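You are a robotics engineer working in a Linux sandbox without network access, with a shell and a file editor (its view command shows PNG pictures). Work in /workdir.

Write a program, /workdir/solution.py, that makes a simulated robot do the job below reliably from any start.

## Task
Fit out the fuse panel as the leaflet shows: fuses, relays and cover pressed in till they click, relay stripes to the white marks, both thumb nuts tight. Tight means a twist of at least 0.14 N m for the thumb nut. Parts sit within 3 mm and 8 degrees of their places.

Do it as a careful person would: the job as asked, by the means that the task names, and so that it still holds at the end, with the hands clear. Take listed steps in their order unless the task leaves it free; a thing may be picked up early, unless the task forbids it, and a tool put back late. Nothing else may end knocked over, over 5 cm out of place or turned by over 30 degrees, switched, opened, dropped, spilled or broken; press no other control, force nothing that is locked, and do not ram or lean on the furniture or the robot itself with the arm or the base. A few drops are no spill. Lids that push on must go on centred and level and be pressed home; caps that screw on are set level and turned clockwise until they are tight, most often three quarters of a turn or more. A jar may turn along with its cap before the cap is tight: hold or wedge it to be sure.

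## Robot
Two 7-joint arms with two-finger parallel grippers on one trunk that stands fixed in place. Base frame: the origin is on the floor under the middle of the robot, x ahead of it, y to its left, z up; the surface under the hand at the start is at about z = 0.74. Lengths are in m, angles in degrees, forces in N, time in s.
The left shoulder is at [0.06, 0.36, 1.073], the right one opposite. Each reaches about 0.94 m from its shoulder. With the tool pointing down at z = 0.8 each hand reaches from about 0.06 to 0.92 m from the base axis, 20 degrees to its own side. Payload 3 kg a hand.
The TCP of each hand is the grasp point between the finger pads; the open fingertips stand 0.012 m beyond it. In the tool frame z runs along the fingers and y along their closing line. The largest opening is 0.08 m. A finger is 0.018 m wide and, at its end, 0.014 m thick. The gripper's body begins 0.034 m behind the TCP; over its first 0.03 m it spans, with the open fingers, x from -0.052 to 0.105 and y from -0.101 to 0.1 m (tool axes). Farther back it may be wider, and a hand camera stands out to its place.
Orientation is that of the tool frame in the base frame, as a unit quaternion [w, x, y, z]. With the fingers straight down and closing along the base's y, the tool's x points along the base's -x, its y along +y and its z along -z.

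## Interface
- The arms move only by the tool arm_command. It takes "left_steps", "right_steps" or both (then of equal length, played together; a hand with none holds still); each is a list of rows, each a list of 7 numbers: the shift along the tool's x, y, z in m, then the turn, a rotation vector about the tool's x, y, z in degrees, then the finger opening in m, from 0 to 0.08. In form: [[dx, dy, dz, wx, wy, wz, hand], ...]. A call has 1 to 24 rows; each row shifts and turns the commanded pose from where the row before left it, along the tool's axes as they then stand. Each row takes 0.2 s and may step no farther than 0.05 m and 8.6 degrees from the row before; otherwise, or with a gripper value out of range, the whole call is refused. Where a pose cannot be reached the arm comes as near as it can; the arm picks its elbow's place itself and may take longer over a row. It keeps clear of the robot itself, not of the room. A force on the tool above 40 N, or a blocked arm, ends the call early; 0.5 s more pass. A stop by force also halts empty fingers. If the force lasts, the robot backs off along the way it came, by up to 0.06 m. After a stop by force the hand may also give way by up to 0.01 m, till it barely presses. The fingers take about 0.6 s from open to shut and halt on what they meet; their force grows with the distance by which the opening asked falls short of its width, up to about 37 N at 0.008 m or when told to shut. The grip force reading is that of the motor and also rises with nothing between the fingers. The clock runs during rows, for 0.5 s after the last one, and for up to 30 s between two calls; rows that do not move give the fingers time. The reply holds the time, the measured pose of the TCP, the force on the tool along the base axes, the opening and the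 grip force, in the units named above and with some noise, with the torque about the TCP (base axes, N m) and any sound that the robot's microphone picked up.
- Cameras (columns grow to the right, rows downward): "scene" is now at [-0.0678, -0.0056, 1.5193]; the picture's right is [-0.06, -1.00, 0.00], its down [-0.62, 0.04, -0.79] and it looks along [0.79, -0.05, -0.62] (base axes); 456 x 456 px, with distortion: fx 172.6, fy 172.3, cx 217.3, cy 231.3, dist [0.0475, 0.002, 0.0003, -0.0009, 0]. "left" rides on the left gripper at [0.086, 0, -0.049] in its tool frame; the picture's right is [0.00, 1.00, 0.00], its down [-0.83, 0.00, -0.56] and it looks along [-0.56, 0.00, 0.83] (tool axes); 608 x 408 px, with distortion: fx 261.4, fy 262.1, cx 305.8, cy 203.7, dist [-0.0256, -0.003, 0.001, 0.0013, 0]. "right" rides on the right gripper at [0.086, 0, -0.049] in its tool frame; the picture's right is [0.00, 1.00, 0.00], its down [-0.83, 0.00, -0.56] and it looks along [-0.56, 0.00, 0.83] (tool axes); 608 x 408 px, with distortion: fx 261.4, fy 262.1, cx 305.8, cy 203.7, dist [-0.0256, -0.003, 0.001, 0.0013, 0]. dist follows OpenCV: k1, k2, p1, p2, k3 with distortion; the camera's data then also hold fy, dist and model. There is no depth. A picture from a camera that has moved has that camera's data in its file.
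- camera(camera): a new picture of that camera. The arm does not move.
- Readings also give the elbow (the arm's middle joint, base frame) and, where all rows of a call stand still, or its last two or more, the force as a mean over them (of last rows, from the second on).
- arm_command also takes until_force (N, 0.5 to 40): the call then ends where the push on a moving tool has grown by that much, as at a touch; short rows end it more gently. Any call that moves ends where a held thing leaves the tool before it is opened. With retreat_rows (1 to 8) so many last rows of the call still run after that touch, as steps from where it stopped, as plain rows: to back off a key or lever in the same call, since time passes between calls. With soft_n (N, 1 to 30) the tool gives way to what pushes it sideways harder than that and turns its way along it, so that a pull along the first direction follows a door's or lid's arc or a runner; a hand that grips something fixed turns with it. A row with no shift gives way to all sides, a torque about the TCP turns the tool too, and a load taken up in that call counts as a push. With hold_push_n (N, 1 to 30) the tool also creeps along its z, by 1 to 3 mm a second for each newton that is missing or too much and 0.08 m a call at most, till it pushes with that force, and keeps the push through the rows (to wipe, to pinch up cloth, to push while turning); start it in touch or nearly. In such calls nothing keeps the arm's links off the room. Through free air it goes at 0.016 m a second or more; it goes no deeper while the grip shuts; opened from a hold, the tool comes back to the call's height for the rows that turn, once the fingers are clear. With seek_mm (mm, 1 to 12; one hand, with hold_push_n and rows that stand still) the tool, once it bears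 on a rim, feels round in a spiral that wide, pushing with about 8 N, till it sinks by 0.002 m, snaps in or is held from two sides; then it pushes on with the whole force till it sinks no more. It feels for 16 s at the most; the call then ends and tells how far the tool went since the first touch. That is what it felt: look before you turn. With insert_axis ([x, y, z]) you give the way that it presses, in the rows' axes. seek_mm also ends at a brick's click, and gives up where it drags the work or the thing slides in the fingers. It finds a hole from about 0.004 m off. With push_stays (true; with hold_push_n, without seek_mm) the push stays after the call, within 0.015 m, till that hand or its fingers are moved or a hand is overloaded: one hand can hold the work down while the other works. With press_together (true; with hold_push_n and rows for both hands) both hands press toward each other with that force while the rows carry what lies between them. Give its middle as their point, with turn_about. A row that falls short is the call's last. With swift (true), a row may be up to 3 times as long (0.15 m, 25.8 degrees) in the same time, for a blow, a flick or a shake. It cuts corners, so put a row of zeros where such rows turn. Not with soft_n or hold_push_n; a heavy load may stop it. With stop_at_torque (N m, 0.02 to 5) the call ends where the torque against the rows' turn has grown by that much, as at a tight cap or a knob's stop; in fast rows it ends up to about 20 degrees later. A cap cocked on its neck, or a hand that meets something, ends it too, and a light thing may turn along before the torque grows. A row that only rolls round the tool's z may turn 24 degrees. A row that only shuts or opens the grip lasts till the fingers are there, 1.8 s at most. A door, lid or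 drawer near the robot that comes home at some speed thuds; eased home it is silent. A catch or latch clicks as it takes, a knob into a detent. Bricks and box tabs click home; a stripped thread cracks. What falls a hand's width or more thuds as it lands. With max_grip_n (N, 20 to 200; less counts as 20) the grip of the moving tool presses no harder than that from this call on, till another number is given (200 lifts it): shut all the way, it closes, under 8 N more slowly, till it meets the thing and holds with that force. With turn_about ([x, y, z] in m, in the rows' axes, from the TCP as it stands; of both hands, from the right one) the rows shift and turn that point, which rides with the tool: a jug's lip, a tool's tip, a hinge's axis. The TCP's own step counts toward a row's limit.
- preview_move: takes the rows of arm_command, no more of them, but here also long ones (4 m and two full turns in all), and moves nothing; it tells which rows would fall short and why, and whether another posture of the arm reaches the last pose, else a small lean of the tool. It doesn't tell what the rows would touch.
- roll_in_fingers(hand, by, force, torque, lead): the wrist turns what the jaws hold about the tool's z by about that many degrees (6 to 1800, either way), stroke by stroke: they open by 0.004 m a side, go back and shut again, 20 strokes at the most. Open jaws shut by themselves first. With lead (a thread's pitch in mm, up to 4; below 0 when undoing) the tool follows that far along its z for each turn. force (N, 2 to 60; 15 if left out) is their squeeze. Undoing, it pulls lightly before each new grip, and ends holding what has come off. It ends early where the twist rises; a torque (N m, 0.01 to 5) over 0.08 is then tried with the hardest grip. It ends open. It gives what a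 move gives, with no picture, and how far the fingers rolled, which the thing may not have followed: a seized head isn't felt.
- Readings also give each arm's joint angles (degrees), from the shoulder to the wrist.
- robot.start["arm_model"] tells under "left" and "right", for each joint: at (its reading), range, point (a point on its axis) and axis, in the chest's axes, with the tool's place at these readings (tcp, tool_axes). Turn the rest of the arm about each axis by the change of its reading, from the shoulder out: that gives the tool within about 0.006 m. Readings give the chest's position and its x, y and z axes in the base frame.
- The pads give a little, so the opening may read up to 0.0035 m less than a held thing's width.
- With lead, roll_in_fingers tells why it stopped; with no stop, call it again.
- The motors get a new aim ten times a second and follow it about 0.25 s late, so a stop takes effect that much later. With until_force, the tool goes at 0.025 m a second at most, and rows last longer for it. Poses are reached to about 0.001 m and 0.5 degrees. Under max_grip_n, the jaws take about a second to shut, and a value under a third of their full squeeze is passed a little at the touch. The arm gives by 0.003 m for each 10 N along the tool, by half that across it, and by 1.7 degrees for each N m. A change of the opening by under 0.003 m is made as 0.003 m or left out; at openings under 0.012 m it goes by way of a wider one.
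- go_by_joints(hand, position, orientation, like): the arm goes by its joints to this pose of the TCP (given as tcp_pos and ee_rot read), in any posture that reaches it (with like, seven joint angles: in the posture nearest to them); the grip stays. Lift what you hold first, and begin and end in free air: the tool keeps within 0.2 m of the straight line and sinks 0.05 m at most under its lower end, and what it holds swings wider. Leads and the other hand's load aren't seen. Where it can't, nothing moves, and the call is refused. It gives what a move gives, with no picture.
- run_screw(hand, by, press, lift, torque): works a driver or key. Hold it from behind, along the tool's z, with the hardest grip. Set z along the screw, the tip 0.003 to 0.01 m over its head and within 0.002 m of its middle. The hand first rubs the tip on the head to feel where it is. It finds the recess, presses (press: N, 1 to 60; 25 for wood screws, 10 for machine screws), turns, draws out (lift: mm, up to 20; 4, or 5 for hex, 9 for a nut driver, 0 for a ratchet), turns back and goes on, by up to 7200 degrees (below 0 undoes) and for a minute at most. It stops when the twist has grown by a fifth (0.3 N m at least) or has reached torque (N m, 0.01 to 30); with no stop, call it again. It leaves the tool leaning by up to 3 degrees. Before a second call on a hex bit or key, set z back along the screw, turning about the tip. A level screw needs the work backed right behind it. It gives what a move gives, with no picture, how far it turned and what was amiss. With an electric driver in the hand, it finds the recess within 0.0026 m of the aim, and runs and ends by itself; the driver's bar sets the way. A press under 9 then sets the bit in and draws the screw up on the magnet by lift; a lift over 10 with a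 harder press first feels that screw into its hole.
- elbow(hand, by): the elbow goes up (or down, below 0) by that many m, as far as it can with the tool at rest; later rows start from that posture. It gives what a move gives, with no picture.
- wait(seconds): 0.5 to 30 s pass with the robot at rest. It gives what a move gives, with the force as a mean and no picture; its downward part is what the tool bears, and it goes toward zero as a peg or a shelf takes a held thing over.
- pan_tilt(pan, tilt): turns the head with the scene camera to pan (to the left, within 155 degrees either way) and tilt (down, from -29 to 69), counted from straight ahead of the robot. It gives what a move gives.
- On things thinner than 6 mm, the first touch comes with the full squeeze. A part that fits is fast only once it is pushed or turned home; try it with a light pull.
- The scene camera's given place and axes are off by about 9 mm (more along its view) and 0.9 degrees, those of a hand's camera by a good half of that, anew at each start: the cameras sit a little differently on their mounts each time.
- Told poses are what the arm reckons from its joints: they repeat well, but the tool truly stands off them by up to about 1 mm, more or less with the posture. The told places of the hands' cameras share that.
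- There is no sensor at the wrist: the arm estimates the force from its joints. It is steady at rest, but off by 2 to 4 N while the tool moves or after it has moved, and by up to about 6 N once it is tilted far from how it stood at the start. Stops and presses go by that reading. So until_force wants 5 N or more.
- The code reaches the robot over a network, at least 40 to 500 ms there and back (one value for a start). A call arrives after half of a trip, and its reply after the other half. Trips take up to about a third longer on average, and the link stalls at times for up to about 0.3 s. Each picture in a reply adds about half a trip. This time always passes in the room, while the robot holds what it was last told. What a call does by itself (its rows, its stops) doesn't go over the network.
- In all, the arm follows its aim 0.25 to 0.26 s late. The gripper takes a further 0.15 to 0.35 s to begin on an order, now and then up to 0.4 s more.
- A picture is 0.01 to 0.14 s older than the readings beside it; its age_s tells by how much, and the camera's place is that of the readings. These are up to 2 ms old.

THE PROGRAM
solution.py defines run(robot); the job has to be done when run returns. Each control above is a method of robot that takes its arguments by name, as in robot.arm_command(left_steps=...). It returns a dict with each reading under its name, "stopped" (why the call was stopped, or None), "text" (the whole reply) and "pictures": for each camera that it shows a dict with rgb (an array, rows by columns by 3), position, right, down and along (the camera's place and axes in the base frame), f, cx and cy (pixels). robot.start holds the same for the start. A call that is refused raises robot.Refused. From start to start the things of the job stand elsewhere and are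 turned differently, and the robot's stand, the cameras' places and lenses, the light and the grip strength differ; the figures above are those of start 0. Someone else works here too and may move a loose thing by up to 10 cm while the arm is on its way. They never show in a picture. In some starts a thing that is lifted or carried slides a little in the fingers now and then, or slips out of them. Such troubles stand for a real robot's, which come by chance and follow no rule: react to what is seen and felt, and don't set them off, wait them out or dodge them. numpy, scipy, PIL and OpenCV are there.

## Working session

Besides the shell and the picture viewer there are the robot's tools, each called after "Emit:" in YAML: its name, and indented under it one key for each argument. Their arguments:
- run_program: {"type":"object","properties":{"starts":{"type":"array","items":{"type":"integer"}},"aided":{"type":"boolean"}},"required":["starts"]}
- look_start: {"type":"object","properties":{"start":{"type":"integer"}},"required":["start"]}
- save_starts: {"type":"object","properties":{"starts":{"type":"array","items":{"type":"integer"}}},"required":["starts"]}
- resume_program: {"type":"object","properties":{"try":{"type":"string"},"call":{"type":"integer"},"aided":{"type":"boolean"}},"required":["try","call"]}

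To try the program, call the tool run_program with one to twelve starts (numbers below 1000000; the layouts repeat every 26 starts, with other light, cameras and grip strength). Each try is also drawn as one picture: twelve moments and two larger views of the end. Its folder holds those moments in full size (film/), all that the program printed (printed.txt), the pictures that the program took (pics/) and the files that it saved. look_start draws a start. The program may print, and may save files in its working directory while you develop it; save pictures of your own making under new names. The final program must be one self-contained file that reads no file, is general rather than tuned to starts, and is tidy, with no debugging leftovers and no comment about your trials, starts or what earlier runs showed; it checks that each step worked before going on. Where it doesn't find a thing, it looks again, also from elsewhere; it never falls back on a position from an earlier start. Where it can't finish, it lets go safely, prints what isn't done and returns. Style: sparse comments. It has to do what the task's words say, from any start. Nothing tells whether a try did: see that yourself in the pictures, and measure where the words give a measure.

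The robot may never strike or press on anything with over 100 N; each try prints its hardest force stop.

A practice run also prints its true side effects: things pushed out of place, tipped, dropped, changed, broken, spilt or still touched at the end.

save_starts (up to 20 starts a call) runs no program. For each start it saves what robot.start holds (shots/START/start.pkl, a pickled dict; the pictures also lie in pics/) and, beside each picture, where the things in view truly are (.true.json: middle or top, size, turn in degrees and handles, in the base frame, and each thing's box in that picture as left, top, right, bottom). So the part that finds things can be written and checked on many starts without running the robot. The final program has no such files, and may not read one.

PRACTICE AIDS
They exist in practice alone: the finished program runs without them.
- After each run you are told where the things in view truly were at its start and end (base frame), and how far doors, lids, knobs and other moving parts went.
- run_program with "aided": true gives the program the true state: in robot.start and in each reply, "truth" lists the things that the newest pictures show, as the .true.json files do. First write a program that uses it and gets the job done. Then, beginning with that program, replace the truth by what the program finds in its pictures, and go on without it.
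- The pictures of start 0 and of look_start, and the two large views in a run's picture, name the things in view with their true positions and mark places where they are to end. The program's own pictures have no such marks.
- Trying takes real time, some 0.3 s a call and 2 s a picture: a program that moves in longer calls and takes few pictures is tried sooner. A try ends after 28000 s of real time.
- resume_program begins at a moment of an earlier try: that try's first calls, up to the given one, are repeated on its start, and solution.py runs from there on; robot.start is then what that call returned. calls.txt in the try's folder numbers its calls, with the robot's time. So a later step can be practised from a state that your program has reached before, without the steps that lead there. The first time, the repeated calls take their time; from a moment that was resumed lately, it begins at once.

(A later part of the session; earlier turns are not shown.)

```bash
cd /workdir/runs; grep -n "green fuse" 022_start22/trace.txt | grep -v find_held | cut -c1-200 | head -40; grep -E "^\[[0-9]+\] (!!|>> survey|>> inspect|<< inspect|   grasp)" 022_start22/trace.txt | sed -n '1,32p' | cut -c1-210
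```

```text
50: <green fuse m1.15 [546.0, 384.6, 744.6] z[-0.97, 0.25, -0.0] x[0.0, -0.0, -1.0] w0.0>
60: <green fuse m0.48 [693.8, 173.0, 768.0] z[-0.02, 0.01, -1.0] x[0.16, 0.99, 0.01] w0.0>
308: <green fuse m1.12 [546.3, 384.6, 744.6] z[-0.97, 0.25, -0.0] x[0.0, -0.0, -1.0] w0.0>
319: <green fuse m0.67 [694.9, 176.9, 768.0] z[-0.1, 0.02, -1.0] x[-0.19, 0.98, 0.03] w0.0>
460: <green fuse m1.00 [546.5, 384.2, 744.6] z[-0.96, 0.29, -0.0] x[0.0, -0.0, -1.0] w0.0>
467: <green fuse m0.60 [695.1, 176.5, 768.7] z[-0.04, 0.04, -1.0] x[-0.19, 0.98, 0.04] w0.0>
721:[529] >> fit green fuse 1
722:[529] >> inspect <green fuse m1.00 [546.5, 384.2, 744.6] z[-0.96, 0.29, -0.0] x[0.0, -0.0, -1.0] w0.0>
730:[536] << inspect  = <green fuse m1.05 [545.1, 384.8, 744.9] z[-0.97, 0.26, 0.0] x[-0.0, -0.0, -1.0] w0.0>
731:[536]    grasp G(s2.8 left T([536.9, 387.0, 755.9] yaw-15 tilt0) open42 <green fuse m0.00 [-8.5, 0.0, 11.0] z[1.0, 0.0, -0.0] x[0.0, 0.0, 1.0] w28.0>)
732:[536] >> pick <green fuse m1.05 [545.1, 384.8, 744.9] z[-0.97, 0.26, 0.0] x[-0.0, -0.0, -1.0] w0.0> G(s2.8 left T([536.9, 387.0, 755.9] yaw-15 tilt0) open42 <green fuse m0.00 [-8.5, 0.0, 11.0] z[1
737:[540] << follow <green fuse m1.05 [545.1, 384.8, 744.9] z[-0.97, 0.26, 0.0] x[-0.0, -0.0, -1.0] w0.0> = <green fuse m0.86 [544.8, 384.9, 744.9] z[-0.97, 0.25, 0.0] x[-0.0, -0.0, -1.0] w0.0>
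762:[559] >> press_in right green fuse 1
775:[569] << press_in  = <green fuse m0.65 [631.2, 52.9, 784.8] z[0.01, 0.01, -1.0] x[-0.0, -1.0, -0.01] w0.0>
1007:[735] >> fit green fuse 6
1008:[735] >> inspect <green fuse m0.60 [695.1, 176.5, 768.7] z[-0.04, 0.04, -1.0] x[-0.19, 0.98, 0.04] w0.0>
1065: <green fuse m0.71 [695.7, 176.9, 769.0] z[-0.05, 0.02, -1.0] x[-0.22, 0.98, 0.03] w0.0>
1068:[785] >> inspect <green fuse m0.71 [695.7, 176.9, 769.0] z[-0.05, 0.02, -1.0] x[-0.22, 0.98, 0.03] w0.0>
1143: <green fuse m0.48 [695.4, 176.6, 768.4] z[-0.04, 0.01, -1.0] x[-0.23, 0.97, 0.02] w0.0>
1145:[852] >> inspect <green fuse m0.48 [695.4, 176.6, 768.4] z[-0.04, 0.01, -1.0] x[-0.23, 0.97, 0.02] w0.0>
1213: <green fuse m0.64 [695.1, 176.6, 768.7] z[-0.06, 0.02, -1.0] x[-0.21, 0.98, 0.04] w0.0>
1215:[912] >> inspect <green fuse m0.64 [695.1, 176.6, 768.7] z[-0.06, 0.02, -1.0] x[-0.21, 0.98, 0.04] w0.0>
[0] >> survey 
[42] >> inspect <black relay m1.35 [597.0, -479.3, 753.2] z[0.47, -0.88, 0.0] x[0.0, -0.0, -1.0] w0.0>
[48] << inspect  = <black relay m1.16 [597.6, -477.6, 753.2] z[0.45, -0.89, -0.0] x[-0.0, 0.0, -1.0] w0.0>
[48]    grasp G(s3.6 right T([601.5, -485.2, 763.2] yaw117 tilt0) open40 <black relay m0.00 [-8.5, 0.0, 10.0] z[1.0, -0.0, -0.0] x[0.0, 0.0, 1.0] w26.0>)
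[72] !! SETBACK in press_in left black relay 1 : it slipped out of the fingers
[73] >> inspect <black relay m1.35 [382.0, -85.4, 753.2] z[0.9, 0.43, 0.0] x[0.0, -0.0, -1.0] w0.0>
[80] << inspect  = <black relay m1.12 [380.7, -85.3, 753.2] z[0.91, 0.41, 0.0] x[0.0, 0.0, -1.0] w0.0>
[80]    grasp G(s3.6 right T([388.4, -81.9, 754.2] yaw-156 tilt0) open40 <black relay m0.00 [-8.5, 0.0, 1.0] z[1.0, 0.0, -0.0] x[0.0, 0.0, 1.0] w26.0>)
[114] >> inspect <blue relay m1.33 [641.2, -257.5, 755.2] z[0.95, 0.23, 0.2] x[0.2, 0.05, -0.98] w0.0>
[122] << inspect  = <blue relay m0.83 [640.7, -257.1, 755.5] z[0.96, 0.21, 0.2] x[0.2, 0.02, -0.98] w0.0>
[122]    grasp G(s3.2 right T([643.9, -256.0, 772.5] yaw-168 tilt12) open40 <blue relay m0.00 [-6.7, 0.0, 16.0] z[1.0, 0.0, -0.0] x[0.0, -0.0, 1.0] w26.0>)
[158] >> inspect <black relay m0.00 [663.6, 34.6, 740.2] z[0.0, 0.0, 1.0] x[1.0, 0.0, 0.0] w0.0>
[177] >> survey 
[236] >> inspect <black relay m0.79 [786.4, 159.0, 752.7] z[0.0, 0.0, 1.0] x[0.96, 0.27, -0.0] w0.0>
[249] << inspect  = <black relay m0.55 [708.5, 65.6, 782.9] z[0.0, -0.38, -0.93] x[-0.0, -0.93, 0.38] w0.0>
[249]    grasp G(s0.6 left T([708.5, 77.5, 789.9] yaw90 tilt10) open40 <black relay m0.00 [10.5, 0.0, 9.0] z[0.21, 0.0, 0.98] x[0.98, 0.0, -0.21] w26.0>)
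[259] !! SETBACK in pick <black relay m0.55 [708.5, 65.6, 782.9] z[0.0, -0.38, -0.93] x[-0.0, -0.93, 0.38] w0.0> G(s0.6 left T([708.5, 77.5, 789.9] yaw90 tilt10) open40 <black relay m0.00 [10.5, 0.0, 9.0] z[0.2
[260] >> inspect <black relay m0.55 [708.5, 65.6, 782.9] z[0.0, -0.38, -0.93] x[-0.0, -0.93, 0.38] w0.0>
[267] << inspect  = <black relay m0.41 [707.4, 56.4, 770.7] z[0.0, -0.0, 1.0] x[-0.01, -1.0, -0.0] w0.0>
[267]    grasp G(s-0.3 right T([707.4, 55.0, 784.6] yaw90 tilt10) open40 <black relay m0.00 [1.1, 0.0, 14.0] z[-0.17, -0.0, -0.98] x[0.98, -0.0, -0.17] w26.0>)
[279] !! SETBACK in pick <black relay m0.41 [707.4, 56.4, 770.7] z[0.0, -0.0, 1.0] x[-0.01, -1.0, -0.0] w0.0> G(s-0.3 right T([707.4, 55.0, 784.6] yaw90 tilt10) open40 <black relay m0.00 [1.1, 0.0, 14.0] z[-0.1
[280] >> inspect <black relay m0.65 [707.2, 56.5, 770.7] z[0.0, -0.0, 1.0] x[-0.0, -1.0, -0.0] w0.0>
[298] >> survey 
[351] >> inspect <black relay m0.70 [786.2, 158.8, 752.6] z[-0.0, -0.0, 1.0] x[0.97, 0.23, 0.0] w0.0>
[358] << inspect  = <black relay m0.44 [786.0, 159.4, 752.6] z[-0.0, 0.0, 1.0] x[0.96, 0.27, 0.0] w0.0>
[358]    grasp G(s2.0 left T([784.7, 159.1, 764.6] yaw16 tilt10) open40 <black relay m0.00 [0.7, 0.0, 12.0] z[-0.17, -0.0, -0.98] x[-0.98, -0.0, 0.17] w26.0>)
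[378] >> inspect <black relay m0.65 [469.3, -55.1, 759.4] z[-0.68, -0.4, 0.62] x[-0.54, -0.3, -0.79] w0.0>
[385] << inspect  = <black relay m1.16 [457.7, -55.8, 753.2] z[-0.8, -0.6, 0.0] x[0.0, -0.0, -1.0] w0.0>
[385]    grasp G(s3.7 right T([450.9, -60.9, 754.2] yaw37 tilt0) open40 <black relay m0.00 [-8.5, 0.0, 1.0] z[1.0, -0.0, 0.0] x[-0.0, -0.0, 1.0] w26.0>)
[396] !! SETBACK in hand_over right : it slipped out of the fingers
[397] >> inspect <black relay m0.00 [461.0, -44.5, 740.2] z[0.0, 0.0, 1.0] x[1.0, 0.0, 0.0] w0.0>
[410] << inspect  = <black relay m0.75 [554.6, -91.9, 753.3] z[0.53, -0.85, 0.0] x[0.85, 0.53, -0.0] w0.0>
```

```bash
cd /workdir; wc -l src/*.py; ls runs | tail -20
```

```text
  100 src/a_head.py
  148 src/b_arm.py
  234 src/c_shapes.py
  361 src/d_view.py
  285 src/e_find.py
  332 src/f_plan.py
  439 src/g_job.py
 1899 total
021_start12
021_start13
021_start14
021_start15
021_start16
021_start17
021_start18
021_start19
021_start2
021_start22
021_start23
022_start1
022_start12
022_start13
022_start15
022_start16
022_start19
022_start2
022_start22
022_start23
```

```bash
cd /workdir; cat src/g_job.py
```

```text
# ---------------------------------------------------------------- the job

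TABLE = 0.74
CRUISE = 0.88
FINGERTIP = 13.3 * MM
GIVE = 0.7 * MM  # of the arm, for each newton
THREAD = 2000  # degrees from the thread's start to the seat
MEETING = np.array([0.48, 0, 0.87])
# Camera shots for the left arm, mirrored for the right: x, y, distance, yaw, pitch.
WIDE_SHOTS = [[(0.54, 0.14, 0.36, 0, -20), (0.62, 0.42, 0.36, 0, -20), (0.76, 0.27, 0.33, -90, -25)],
              [(0.42, 0.12, 0.32, -40, -15), (0.50, 0.45, 0.34, 30, -15), (0.80, 0.42, 0.32, -20, -10)],
              [(0.40, 0.30, 0.34, -90, -25), (0.66, 0.55, 0.34, 60, -15), (0.78, 0.10, 0.32, -70, -20)]]
PANEL_SHOTS = [(0.26, -100, 8), (0.28, -150, -30), (0.26, 10, 8)]
NUDGES = np.array([(0, 0, 0), (1, 0, 0), (-1, 0, 0), (0, 0.6, 0), (0, -0.6, 0), (2, 0, 0), (-2, 0, 0),
                   (0.5, 0.6, 0), (-0.5, -0.6, 0), (0.5, -0.6, 0), (-0.5, 0.6, 0)])


class Job:
    def __init__(self, robot):
        state = dict(robot.start)
        self.arms = [Arm(robot, side, state) for side in ('left', 'right')]
        self.bench = Bench(None, TABLE)
        self.planner = Planner(self.bench, self.arms)
        self.todo, self.failed_grips, self.surveys = list(SEATS), [], 0

    def other(self, arm):
        return self.arms[arm is self.arms[0]]

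    # -------- moving

    def travel(self, arm, goal):
        """Through free air, by way of greater heights and the parking place if need be."""
        def lifted(pose, level):
            return shift(max(level - spot(pose)[2], 0) * Z) @ pose

        distance, angle = apart(arm.pose, goal)
        if distance < 0.03 and angle < 12:
            return self.go(arm, goal)
        for start, end, detour in ((0, 0, 0), (CRUISE, 0, 0), (0, CRUISE, 0), (CRUISE, CRUISE, 0),
                                   (CRUISE, CRUISE + 0.06, 0), (CRUISE, CRUISE, 1), (CRUISE + 0.06, CRUISE + 0.06, 1)):
            first, stops = lifted(arm.pose, start), [self.parking(arm)] * detour + [lifted(goal, end)]
            postures, strain = arm.chain.solve(np.array(stops))
            setting_out = arm.chain.descend(first[None], arm.joints[None], 8)[0]
            if np.isfinite(strain).all() and self.planner.clear_swing(arm, np.vstack([setting_out, postures])):
                self.go(arm, first)
                if all(arm.swing(stop, posture) for stop, posture in zip(stops, postures)):
                    return self.go(arm, goal)
                self.check_load(arm)
                arm.chain.refused += [goal] * (detour and start > CRUISE)
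        raise Setback('no free way for the arm')

    def go(self, arm, goal):
        stopped = apart(arm.pose, goal)[0] > 2 * MM and arm.move(goal)
        self.check_load(arm)
        if stopped:
            raise Setback('the hand met something on its way')

    def check_load(self, arm):
        if arm.load and not arm.holds():
            self.bench.loose.append(Part(arm.load.kind, shift([*spot(arm.pose)[:2], self.bench.table])))
            arm.load = None
            raise Setback('it slipped out of the fingers')

    @staticmethod
    def parking(arm):
        return shift([0.42, 0.42 * arm.sign, 1.02]) @ downward()

    def park(self, arm):
        if apart(arm.pose, self.parking(arm))[0] > 0.01:
            self.travel(arm, self.parking(arm))

    def bring(self, arm, goal):
        self.park(self.other(arm))
        self.travel(arm, goal)

    # -------- looking

    def shoot(self, shots):
        """Pictures from those of the shots (point, distance, yaw, pitch) that the arms can get to."""
        views = []
        for arm in self.arms:
            for point, distance, yaw, pitch in shots(arm.sign):
                with contextlib.suppress(Setback):
                    self.bring(arm, aimed(arm, np.array(point), distance, yaw * arm.sign, pitch))
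                    views.append(arm.look())
        return views

    def survey(self):
        """Look the table over, from other places each time, and take stock."""
        bench, shots = self.bench, WIDE_SHOTS[self.surveys % len(WIDE_SHOTS)]
        self.surveys += 1
        if bench.panel is not None and shots is not WIDE_SHOTS[0]:
            shots = shots + WIDE_SHOTS[0]
        for arm in self.arms:
            arm.grip(0.08)
        views = self.shoot(lambda side: [((x, y * side, TABLE), *rest) for x, y, *rest in shots])
        panel = bench.panel
        if panel is None:
            for arm in self.arms:
                arm.camera.balance(views)
            panel, clarity = Overhead(views, TABLE, cell=0.005).locate(PANEL_MARKS, 0, span(40, 2.5))
            if clarity < 0.2:
                raise Setback('the panel was not found')
        views += self.shoot(lambda side: [(carry(panel, [0.05, -0.03, 0.02]), *shot) for shot in PANEL_SHOTS])
        if bench.panel is None:
            bench.panel = calibrate(views, panel)
            bench.table = bench.panel[2, 3]
        bench.find_stands(views)
        bench.take_stock(views, [seat.kind for seat in self.todo])

    def inspect(self, part):
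        """A close look from two sides; the part as it is found there or nearby, else None."""
        bench, kind = self.bench, part.kind
        for _ in range(3):
            distance = 0.25 if kind is FUSE_COVER or part.merit == 0 else 0.175
            arm, poses = self.planner.lookouts(spot(part.pose), distance)
            views = []
            for pose in poses:
                self.bring(arm, pose)
                if arm.width < 0.07:
                    arm.grip(0.08)
                views.append(arm.look())
            bench.forget(part)
            seen = bench.identify(views, kind, part.pose)
            if seen.merit < LIKELY or bench.known(seen):
                overhead = Overhead(views, bench.table, bench.leaflet, centre=spot(part.pose), half=(0.2, 0.2))
                things = bench.search(views, overhead, kind, 1, bench.fixtures())
                seen = max((thing for thing in things if not bench.known(thing)), key=lambda thing: thing.merit,
                           default=seen)
                if seen.merit < LIKELY or bench.known(seen):
                    return None
            if part.merit and apart(seen.pose, part.pose)[0] < 0.025:
                bench.loose.append(seen)
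                return seen
            part = seen

    def find(self, kind):
        for surveys in range(4):
            for part in sorted(self.bench.of_kind(kind), key=lambda part: -part.merit):
                with contextlib.suppress(Setback):
                    if seen := self.inspect(part):
                        return seen
            if surveys < 3:
                self.survey()
        raise LookupError

    def measure(self, arm, trust=0.25):
        """See how the load sits in the fingers."""
        view = arm.look()
        self.check_load(arm)
        seen = find_held(view, arm.load, trust)
        if seen.merit > 0.1:
            arm.load = seen
        return view

    # -------- handling

    def take(self, part, seat=None):
        """The arm that holds the part squarely; None if the part or a neighbour had to be moved first."""
        grasp = self.planner.grasp(part, seat, self.failed_grips)
        score = grasp.score if grasp else HOPELESS
        if score < 0 and (blocker := self.planner.blocker(part)):
            return self.put_aside(blocker)
        if score < -1.5 and (plan := self.planner.slide(part, score)):
            return self.drag(part, *plan)
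        if grasp is None:
            raise Setback('there is no room to grip it')
        arm = self.pick(part, grasp)
        return self.lay_down(arm) if grasp.askew else arm

    def drag(self, part, way, arm, tool):
        """Slide the part along under the fingertips."""
        self.bring(arm, shift(HOVER * Z) @ tool)
        arm.grip(0)
        self.go(arm, shift(0.014 * Z) @ tool)
        arm.rise(-0.02, step=0.003, until_force=6)
        arm.rise(-0.003)
        arm.move(shift(way) @ arm.pose, step=0.004, until_force=18)
        part.pose = shift((spot(arm.pose) - spot(tool)) * [1, 1, 0]) @ part.pose
        arm.rise(HOVER)

    def reach_down(self, arm, tool, part):
        """Fingers down around the part, a little to one side or another if they land on something."""
        asides = tool @ shift(np.array([X, -X, Y, -Y]) * 2.2 * MM)
        for goal in [tool, *asides[np.argsort(-self.planner.room(asides, arm.opening, part))[:3]]]:
            if goal is not tool:
                arm.move(goal @ shift((spot(inverse(goal) @ arm.pose)[2] - 0.005) * Z))
            if not arm.move(goal, step=0.004, until_force=8):
                arm.move(goal)
            if abs(spot(inverse(goal) @ arm.pose)[2]) < 3.5 * MM:
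                return True
        return False

    def pick(self, part, grasp):
        bench, arm, tool = self.bench, grasp.arm, grasp.tool
        self.failed_grips.append(tool)
        self.bring(arm, tool @ shift(-HOVER * Z))
        arm.grip(grasp.opening)
        seen = follow(arm.look(), part, bench.fixtures(), bench.handicap(part))
        if seen is None:
            raise Setback('it has moved')
        tool = shift(spot(seen.pose) - spot(part.pose)) @ tool
        self.go(arm, tool @ shift(-0.025 * Z))
        if not self.reach_down(arm, tool, part):
            self.go(arm, tool @ shift(-HOVER * Z))
            raise Setback('the fingers met something on their way down')
        held = shift((spot(inverse(arm.pose) @ tool)) * [1, 0, 1]) @ grasp.load.pose
        arm.grip(0, max_grip_n=20 if end_on(held) else 200)
        if not 0.6 * grasp.load.width < arm.width < grasp.load.width + 5 * MM:
            arm.grip(grasp.opening)
            self.go(arm, tool @ shift(-HOVER * Z))
            raise Setback('the jaws missed it')
        bench.forget(part)
        arm.load = Part(part.kind, held, width=arm.width + MM)
        if arm.rise(0.014, step=0.004, until_force=25) and arm.holds():
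            self.release(arm, grasp.opening - arm.width)
            raise Setback('it is stuck')
        self.go(arm, shift(0.02 * Z) @ arm.pose @ shift(-0.02 * Z))
        self.failed_grips.pop()
        return arm

    def release(self, arm, clearance, height=0.05):
        """Let go and draw back; the part counts as loose till it is known to be fitted."""
        load, arm.load = arm.load, None
        part = Part(load.kind, arm.pose @ load.pose, SURE)
        self.bench.loose.append(part)
        arm.grip(load.width + clearance)
        arm.rise(height, step=0.015)
        return part

    def lay_down(self, arm):
        tool = self.planner.siding(arm)
        self.bring(arm, shift(0.05 * Z) @ tool)
        self.go(arm, shift(0.012 * Z) @ tool)
        arm.move(tool, step=0.003, until_force=7)
        self.check_load(arm)
        self.release(arm, 0.02)

    def hand_over(self, giver):
        """The two hands meet in a V with the load at its foot; the other one takes the head."""
        taker, relative = self.other(giver), handover(giver.load)
        spread = degrees_from(relative[2, 2])
        stance = turn(X, -giver.sign * (spread / 2 - 4)) @ downward(-90 * giver.sign)
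        self.bring(giver, shift(MEETING + (spread - 98) * 0.8 * MM * Z) @ stance)
        self.measure(giver)
        relative = handover(giver.load)
        if relative is None:
            return giver
        goal, load = giver.pose @ relative, giver.load
        taker.grip(load.width + 0.018)
        self.travel(taker, goal @ shift(-0.07 * Z))
        try:
            self.go(taker, goal @ shift(-0.018 * Z))
            taker.move(goal, step=0.004, until_force=8)
            self.check_load(giver)
            if apart(taker.pose, goal)[0] > 3 * MM:
                raise Setback('the hands did not meet')
            held = inverse(taker.pose) @ giver.pose @ load.pose
            taker.grip(0, max_grip_n=200)
            if abs(taker.width + MM - load.width) > 4 * MM:
                raise Setback('the other hand missed it')
        except Setback:
            taker.grip(load.width + 0.018)
            taker.move(goal @ shift(-0.08 * Z))
            raise
        held[1, 3] = 0
        giver.load, taker.load = None, Part(load.kind, held, width=taker.width + MM)
        giver.grip(load.width + 0.016)
        giver.move(giver.pose @ shift(-0.08 * Z))
        self.park(giver)
        self.measure(taker)
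        return taker

    # -------- fitting

    def way_left(self, arm, seat):
        return (arm.pose @ arm.load.pose - self.bench.panel @ seat.pose)[2, 3]

    def offers(self, arm, seat):
        """Lower the load onto its seat, feeling about; yields at each touch in its mouth."""
        bench = self.bench
        for nudge in NUDGES * seat.play:
            seating = self.planner.seating(arm, arm.load, seat)
            if seating is None:
                raise Setback('it sits badly in the fingers')
            self.bring(arm, shift((seat.entry + 0.016) * Z) @ seating @ inverse(arm.load.pose))
            view = self.measure(arm)
            if apart(seating, arm.pose @ arm.load.pose)[1] > 10:
                continue
            offset = panel_offset(view, bench.panel, bench.fixtures() + arm.load.boxes.at(view.tool))
            home = shift(offset) @ seating @ inverse(arm.load.pose) @ shift(nudge)
            if not arm.settle(shift((seat.entry + 0.004) * Z) @ home):
                arm.rise(-seat.entry - 0.006, step=0.003, until_force=7)
            self.check_load(arm)
            if self.way_left(arm, seat) < seat.mouth:
                yield
            if arm.rise(0.02, step=0.004, until_force=25) and arm.holds():
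                self.release(arm, 0.009)
                raise Setback('it is stuck')
        raise Setback('it did not go onto its seat')

    def prod(self, arm, seat, force):
        """Press on the part with shut fingertips; whether it stands at the height of its place."""
        top = self.bench.panel @ seat.pose @ shift(-seat.kind.half[2] * Z)
        tool = shift(spot(top) + FINGERTIP * Z) @ downward(heading(-arm.pose[:3, 0]))
        arm.grip(0)
        self.go(arm, shift(0.016 * Z) @ tool)
        arm.rise(-0.022 - GIVE * force, step=0.003, until_force=force)
        height = arm.height - spot(tool)[2]
        arm.rise(0.05)
        return abs(height) < 3 * MM

    def press_in(self, arm, seat):
        def pressed(force):
            """Whether it clicks, or at least goes on in."""
            if arm.clicks == clicks:
                arm.rise(-0.011 - GIVE * force, step=0.002, until_force=force)
            if arm.clicks == clicks:
                self.measure(arm, trust=0.12)
            return arm.clicks > clicks or self.way_left(arm, seat) < 0.65 * seat.mouth

        clicks = arm.clicks
        for _ in self.offers(arm, seat):
            if pressed(24) and pressed(34):
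                break
        part = self.release(arm, 0.009)
        if arm.clicks == clicks and not self.prod(arm, seat, 34) and arm.clicks == clicks:
            raise Setback('it did not click')
        return part

    def lay_link(self, arm, seat):
        next(self.offers(arm, seat))
        part = self.release(arm, 0.012, 0.035)
        if not self.prod(arm, seat, 8):
            raise Setback('it does not lie flat on its studs')
        return part

    def start_thread(self, arm, seat):
        """Turn the nut onto its stud, and try it with a light pull; where the stud's axis is."""
        for _ in self.offers(arm, seat):
            centre = spot(arm.load.pose)
            axis = carry(arm.pose, centre)
            arm.roll(min(arm.free_roll(arm.joints)[1], 270), 12, hold_push_n=5, turn_about=[*centre[:2], 0])
            self.check_load(arm)
            start = arm.height
            arm.rise(0.009, step=0.002, until_force=7)
            if arm.height - start < 5 * MM:
                return axis

    def screw_on(self, arm, seat):
        """Run the nut down in strokes with a light grip, then try it slowly with the full one."""
        def stroke(squeeze, degrees, step, torque):
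            """A fresh hold and a turn; how far it went before the twist grew by the torque."""
            arm.roll(-min(arm.free_roll(arm.joints)[0], degrees + 5), 22)
            arm.move(shift(centre) @ downward(heading(-arm.pose[:3, 0])))
            arm.grip(0, max_grip_n=squeeze)
            start, holding = arm.pose, abs(arm.width + MM - width) < 4 * MM
            stopped = holding and arm.roll(min(arm.free_roll(arm.joints)[1], degrees), step, stop_at_torque=torque)
            arm.grip(width + 0.008)
            if not holding:
                arm.rise(0.04)
                raise Setback('the nut is not on its stud')
            return (heading((inverse(start) @ arm.pose)[:3, 0]) + 10) % 360 - 10, stopped

        axis, width = self.start_thread(arm, seat), arm.load.width
        centre = np.r_[axis[:2], spot(self.bench.panel @ seat.pose)[2] + 7 * MM]
        part, turned = self.release(arm, 0.008, 0), 0
        for _ in range(20):
            degrees, stopped = stroke(24, 280, 14, 0.28)
            turned += degrees
            if (stopped or turned > THREAD) and all(stroke(200, 30, 2.5, 0.24)[1] for _ in range(2)):
                arm.rise(0.04)
                if self.prod(arm, seat, 7):
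                    return part
                arm.grip(width + 0.008)
        raise Setback('it did not screw down tight')

    def fit(self, seat):
        planner, arm = self.planner, self.take(self.find(seat.kind), seat)
        if arm is None:
            return False
        if planner.seating(arm, arm.load, seat) is None and planner.can_finish(arm, arm.load, seat):
            arm = self.hand_over(arm)
        if planner.seating(arm, arm.load, seat) is None:
            self.lay_down(arm)
            return False
        fitting = {MAIN_LINK: self.lay_link, THUMB_NUT: self.screw_on}.get(seat.kind, self.press_in)
        self.bench.forget(fitting(arm, seat))
        return True

    def put_aside(self, part):
        if (part := self.inspect(part)) and (arm := self.take(part)):
            self.lay_down(arm)

    def make_room(self):
        """Move a part that could not be reached later; whether there is none left."""
        part = next(filter(self.planner.crowded, self.bench.loose), None)
        if part:
            self.put_aside(part)
        return part is None

    def stand_down(self):
        """Put down what is held and take the hands away."""
        for arm in sorted(self.arms, key=lambda arm: arm.load is not None):
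            with contextlib.suppress(Setback):
                self.check_load(arm)
                if arm.load:
                    self.lay_down(arm)
            with contextlib.suppress(Setback):
                self.park(arm)

    def persist(self, step, attempts):
        """Try the step till it reports success."""
        for _ in range(attempts):
            try:
                if step() is not False:
                    return True
            except Setback:
                self.stand_down()
        return False

    def carry_out(self):
        if not self.persist(self.survey, 3):
            return
        self.persist(self.make_room, 14)
        while self.todo and self.persist(lambda: self.fit(self.todo[0]), 14):
            seat = self.todo.pop(0)
            self.bench.fitted.append(Part(seat.kind, self.bench.panel @ seat.pose))
            self.failed_grips = []


def run(robot):
    job = Job(robot)
    with contextlib.suppress(LookupError):
        job.carry_out()
    job.stand_down()
    print('Not done: ' + ', '.join(seat.name for seat in job.todo) if job.todo else 'The panel is fitted out.')
```

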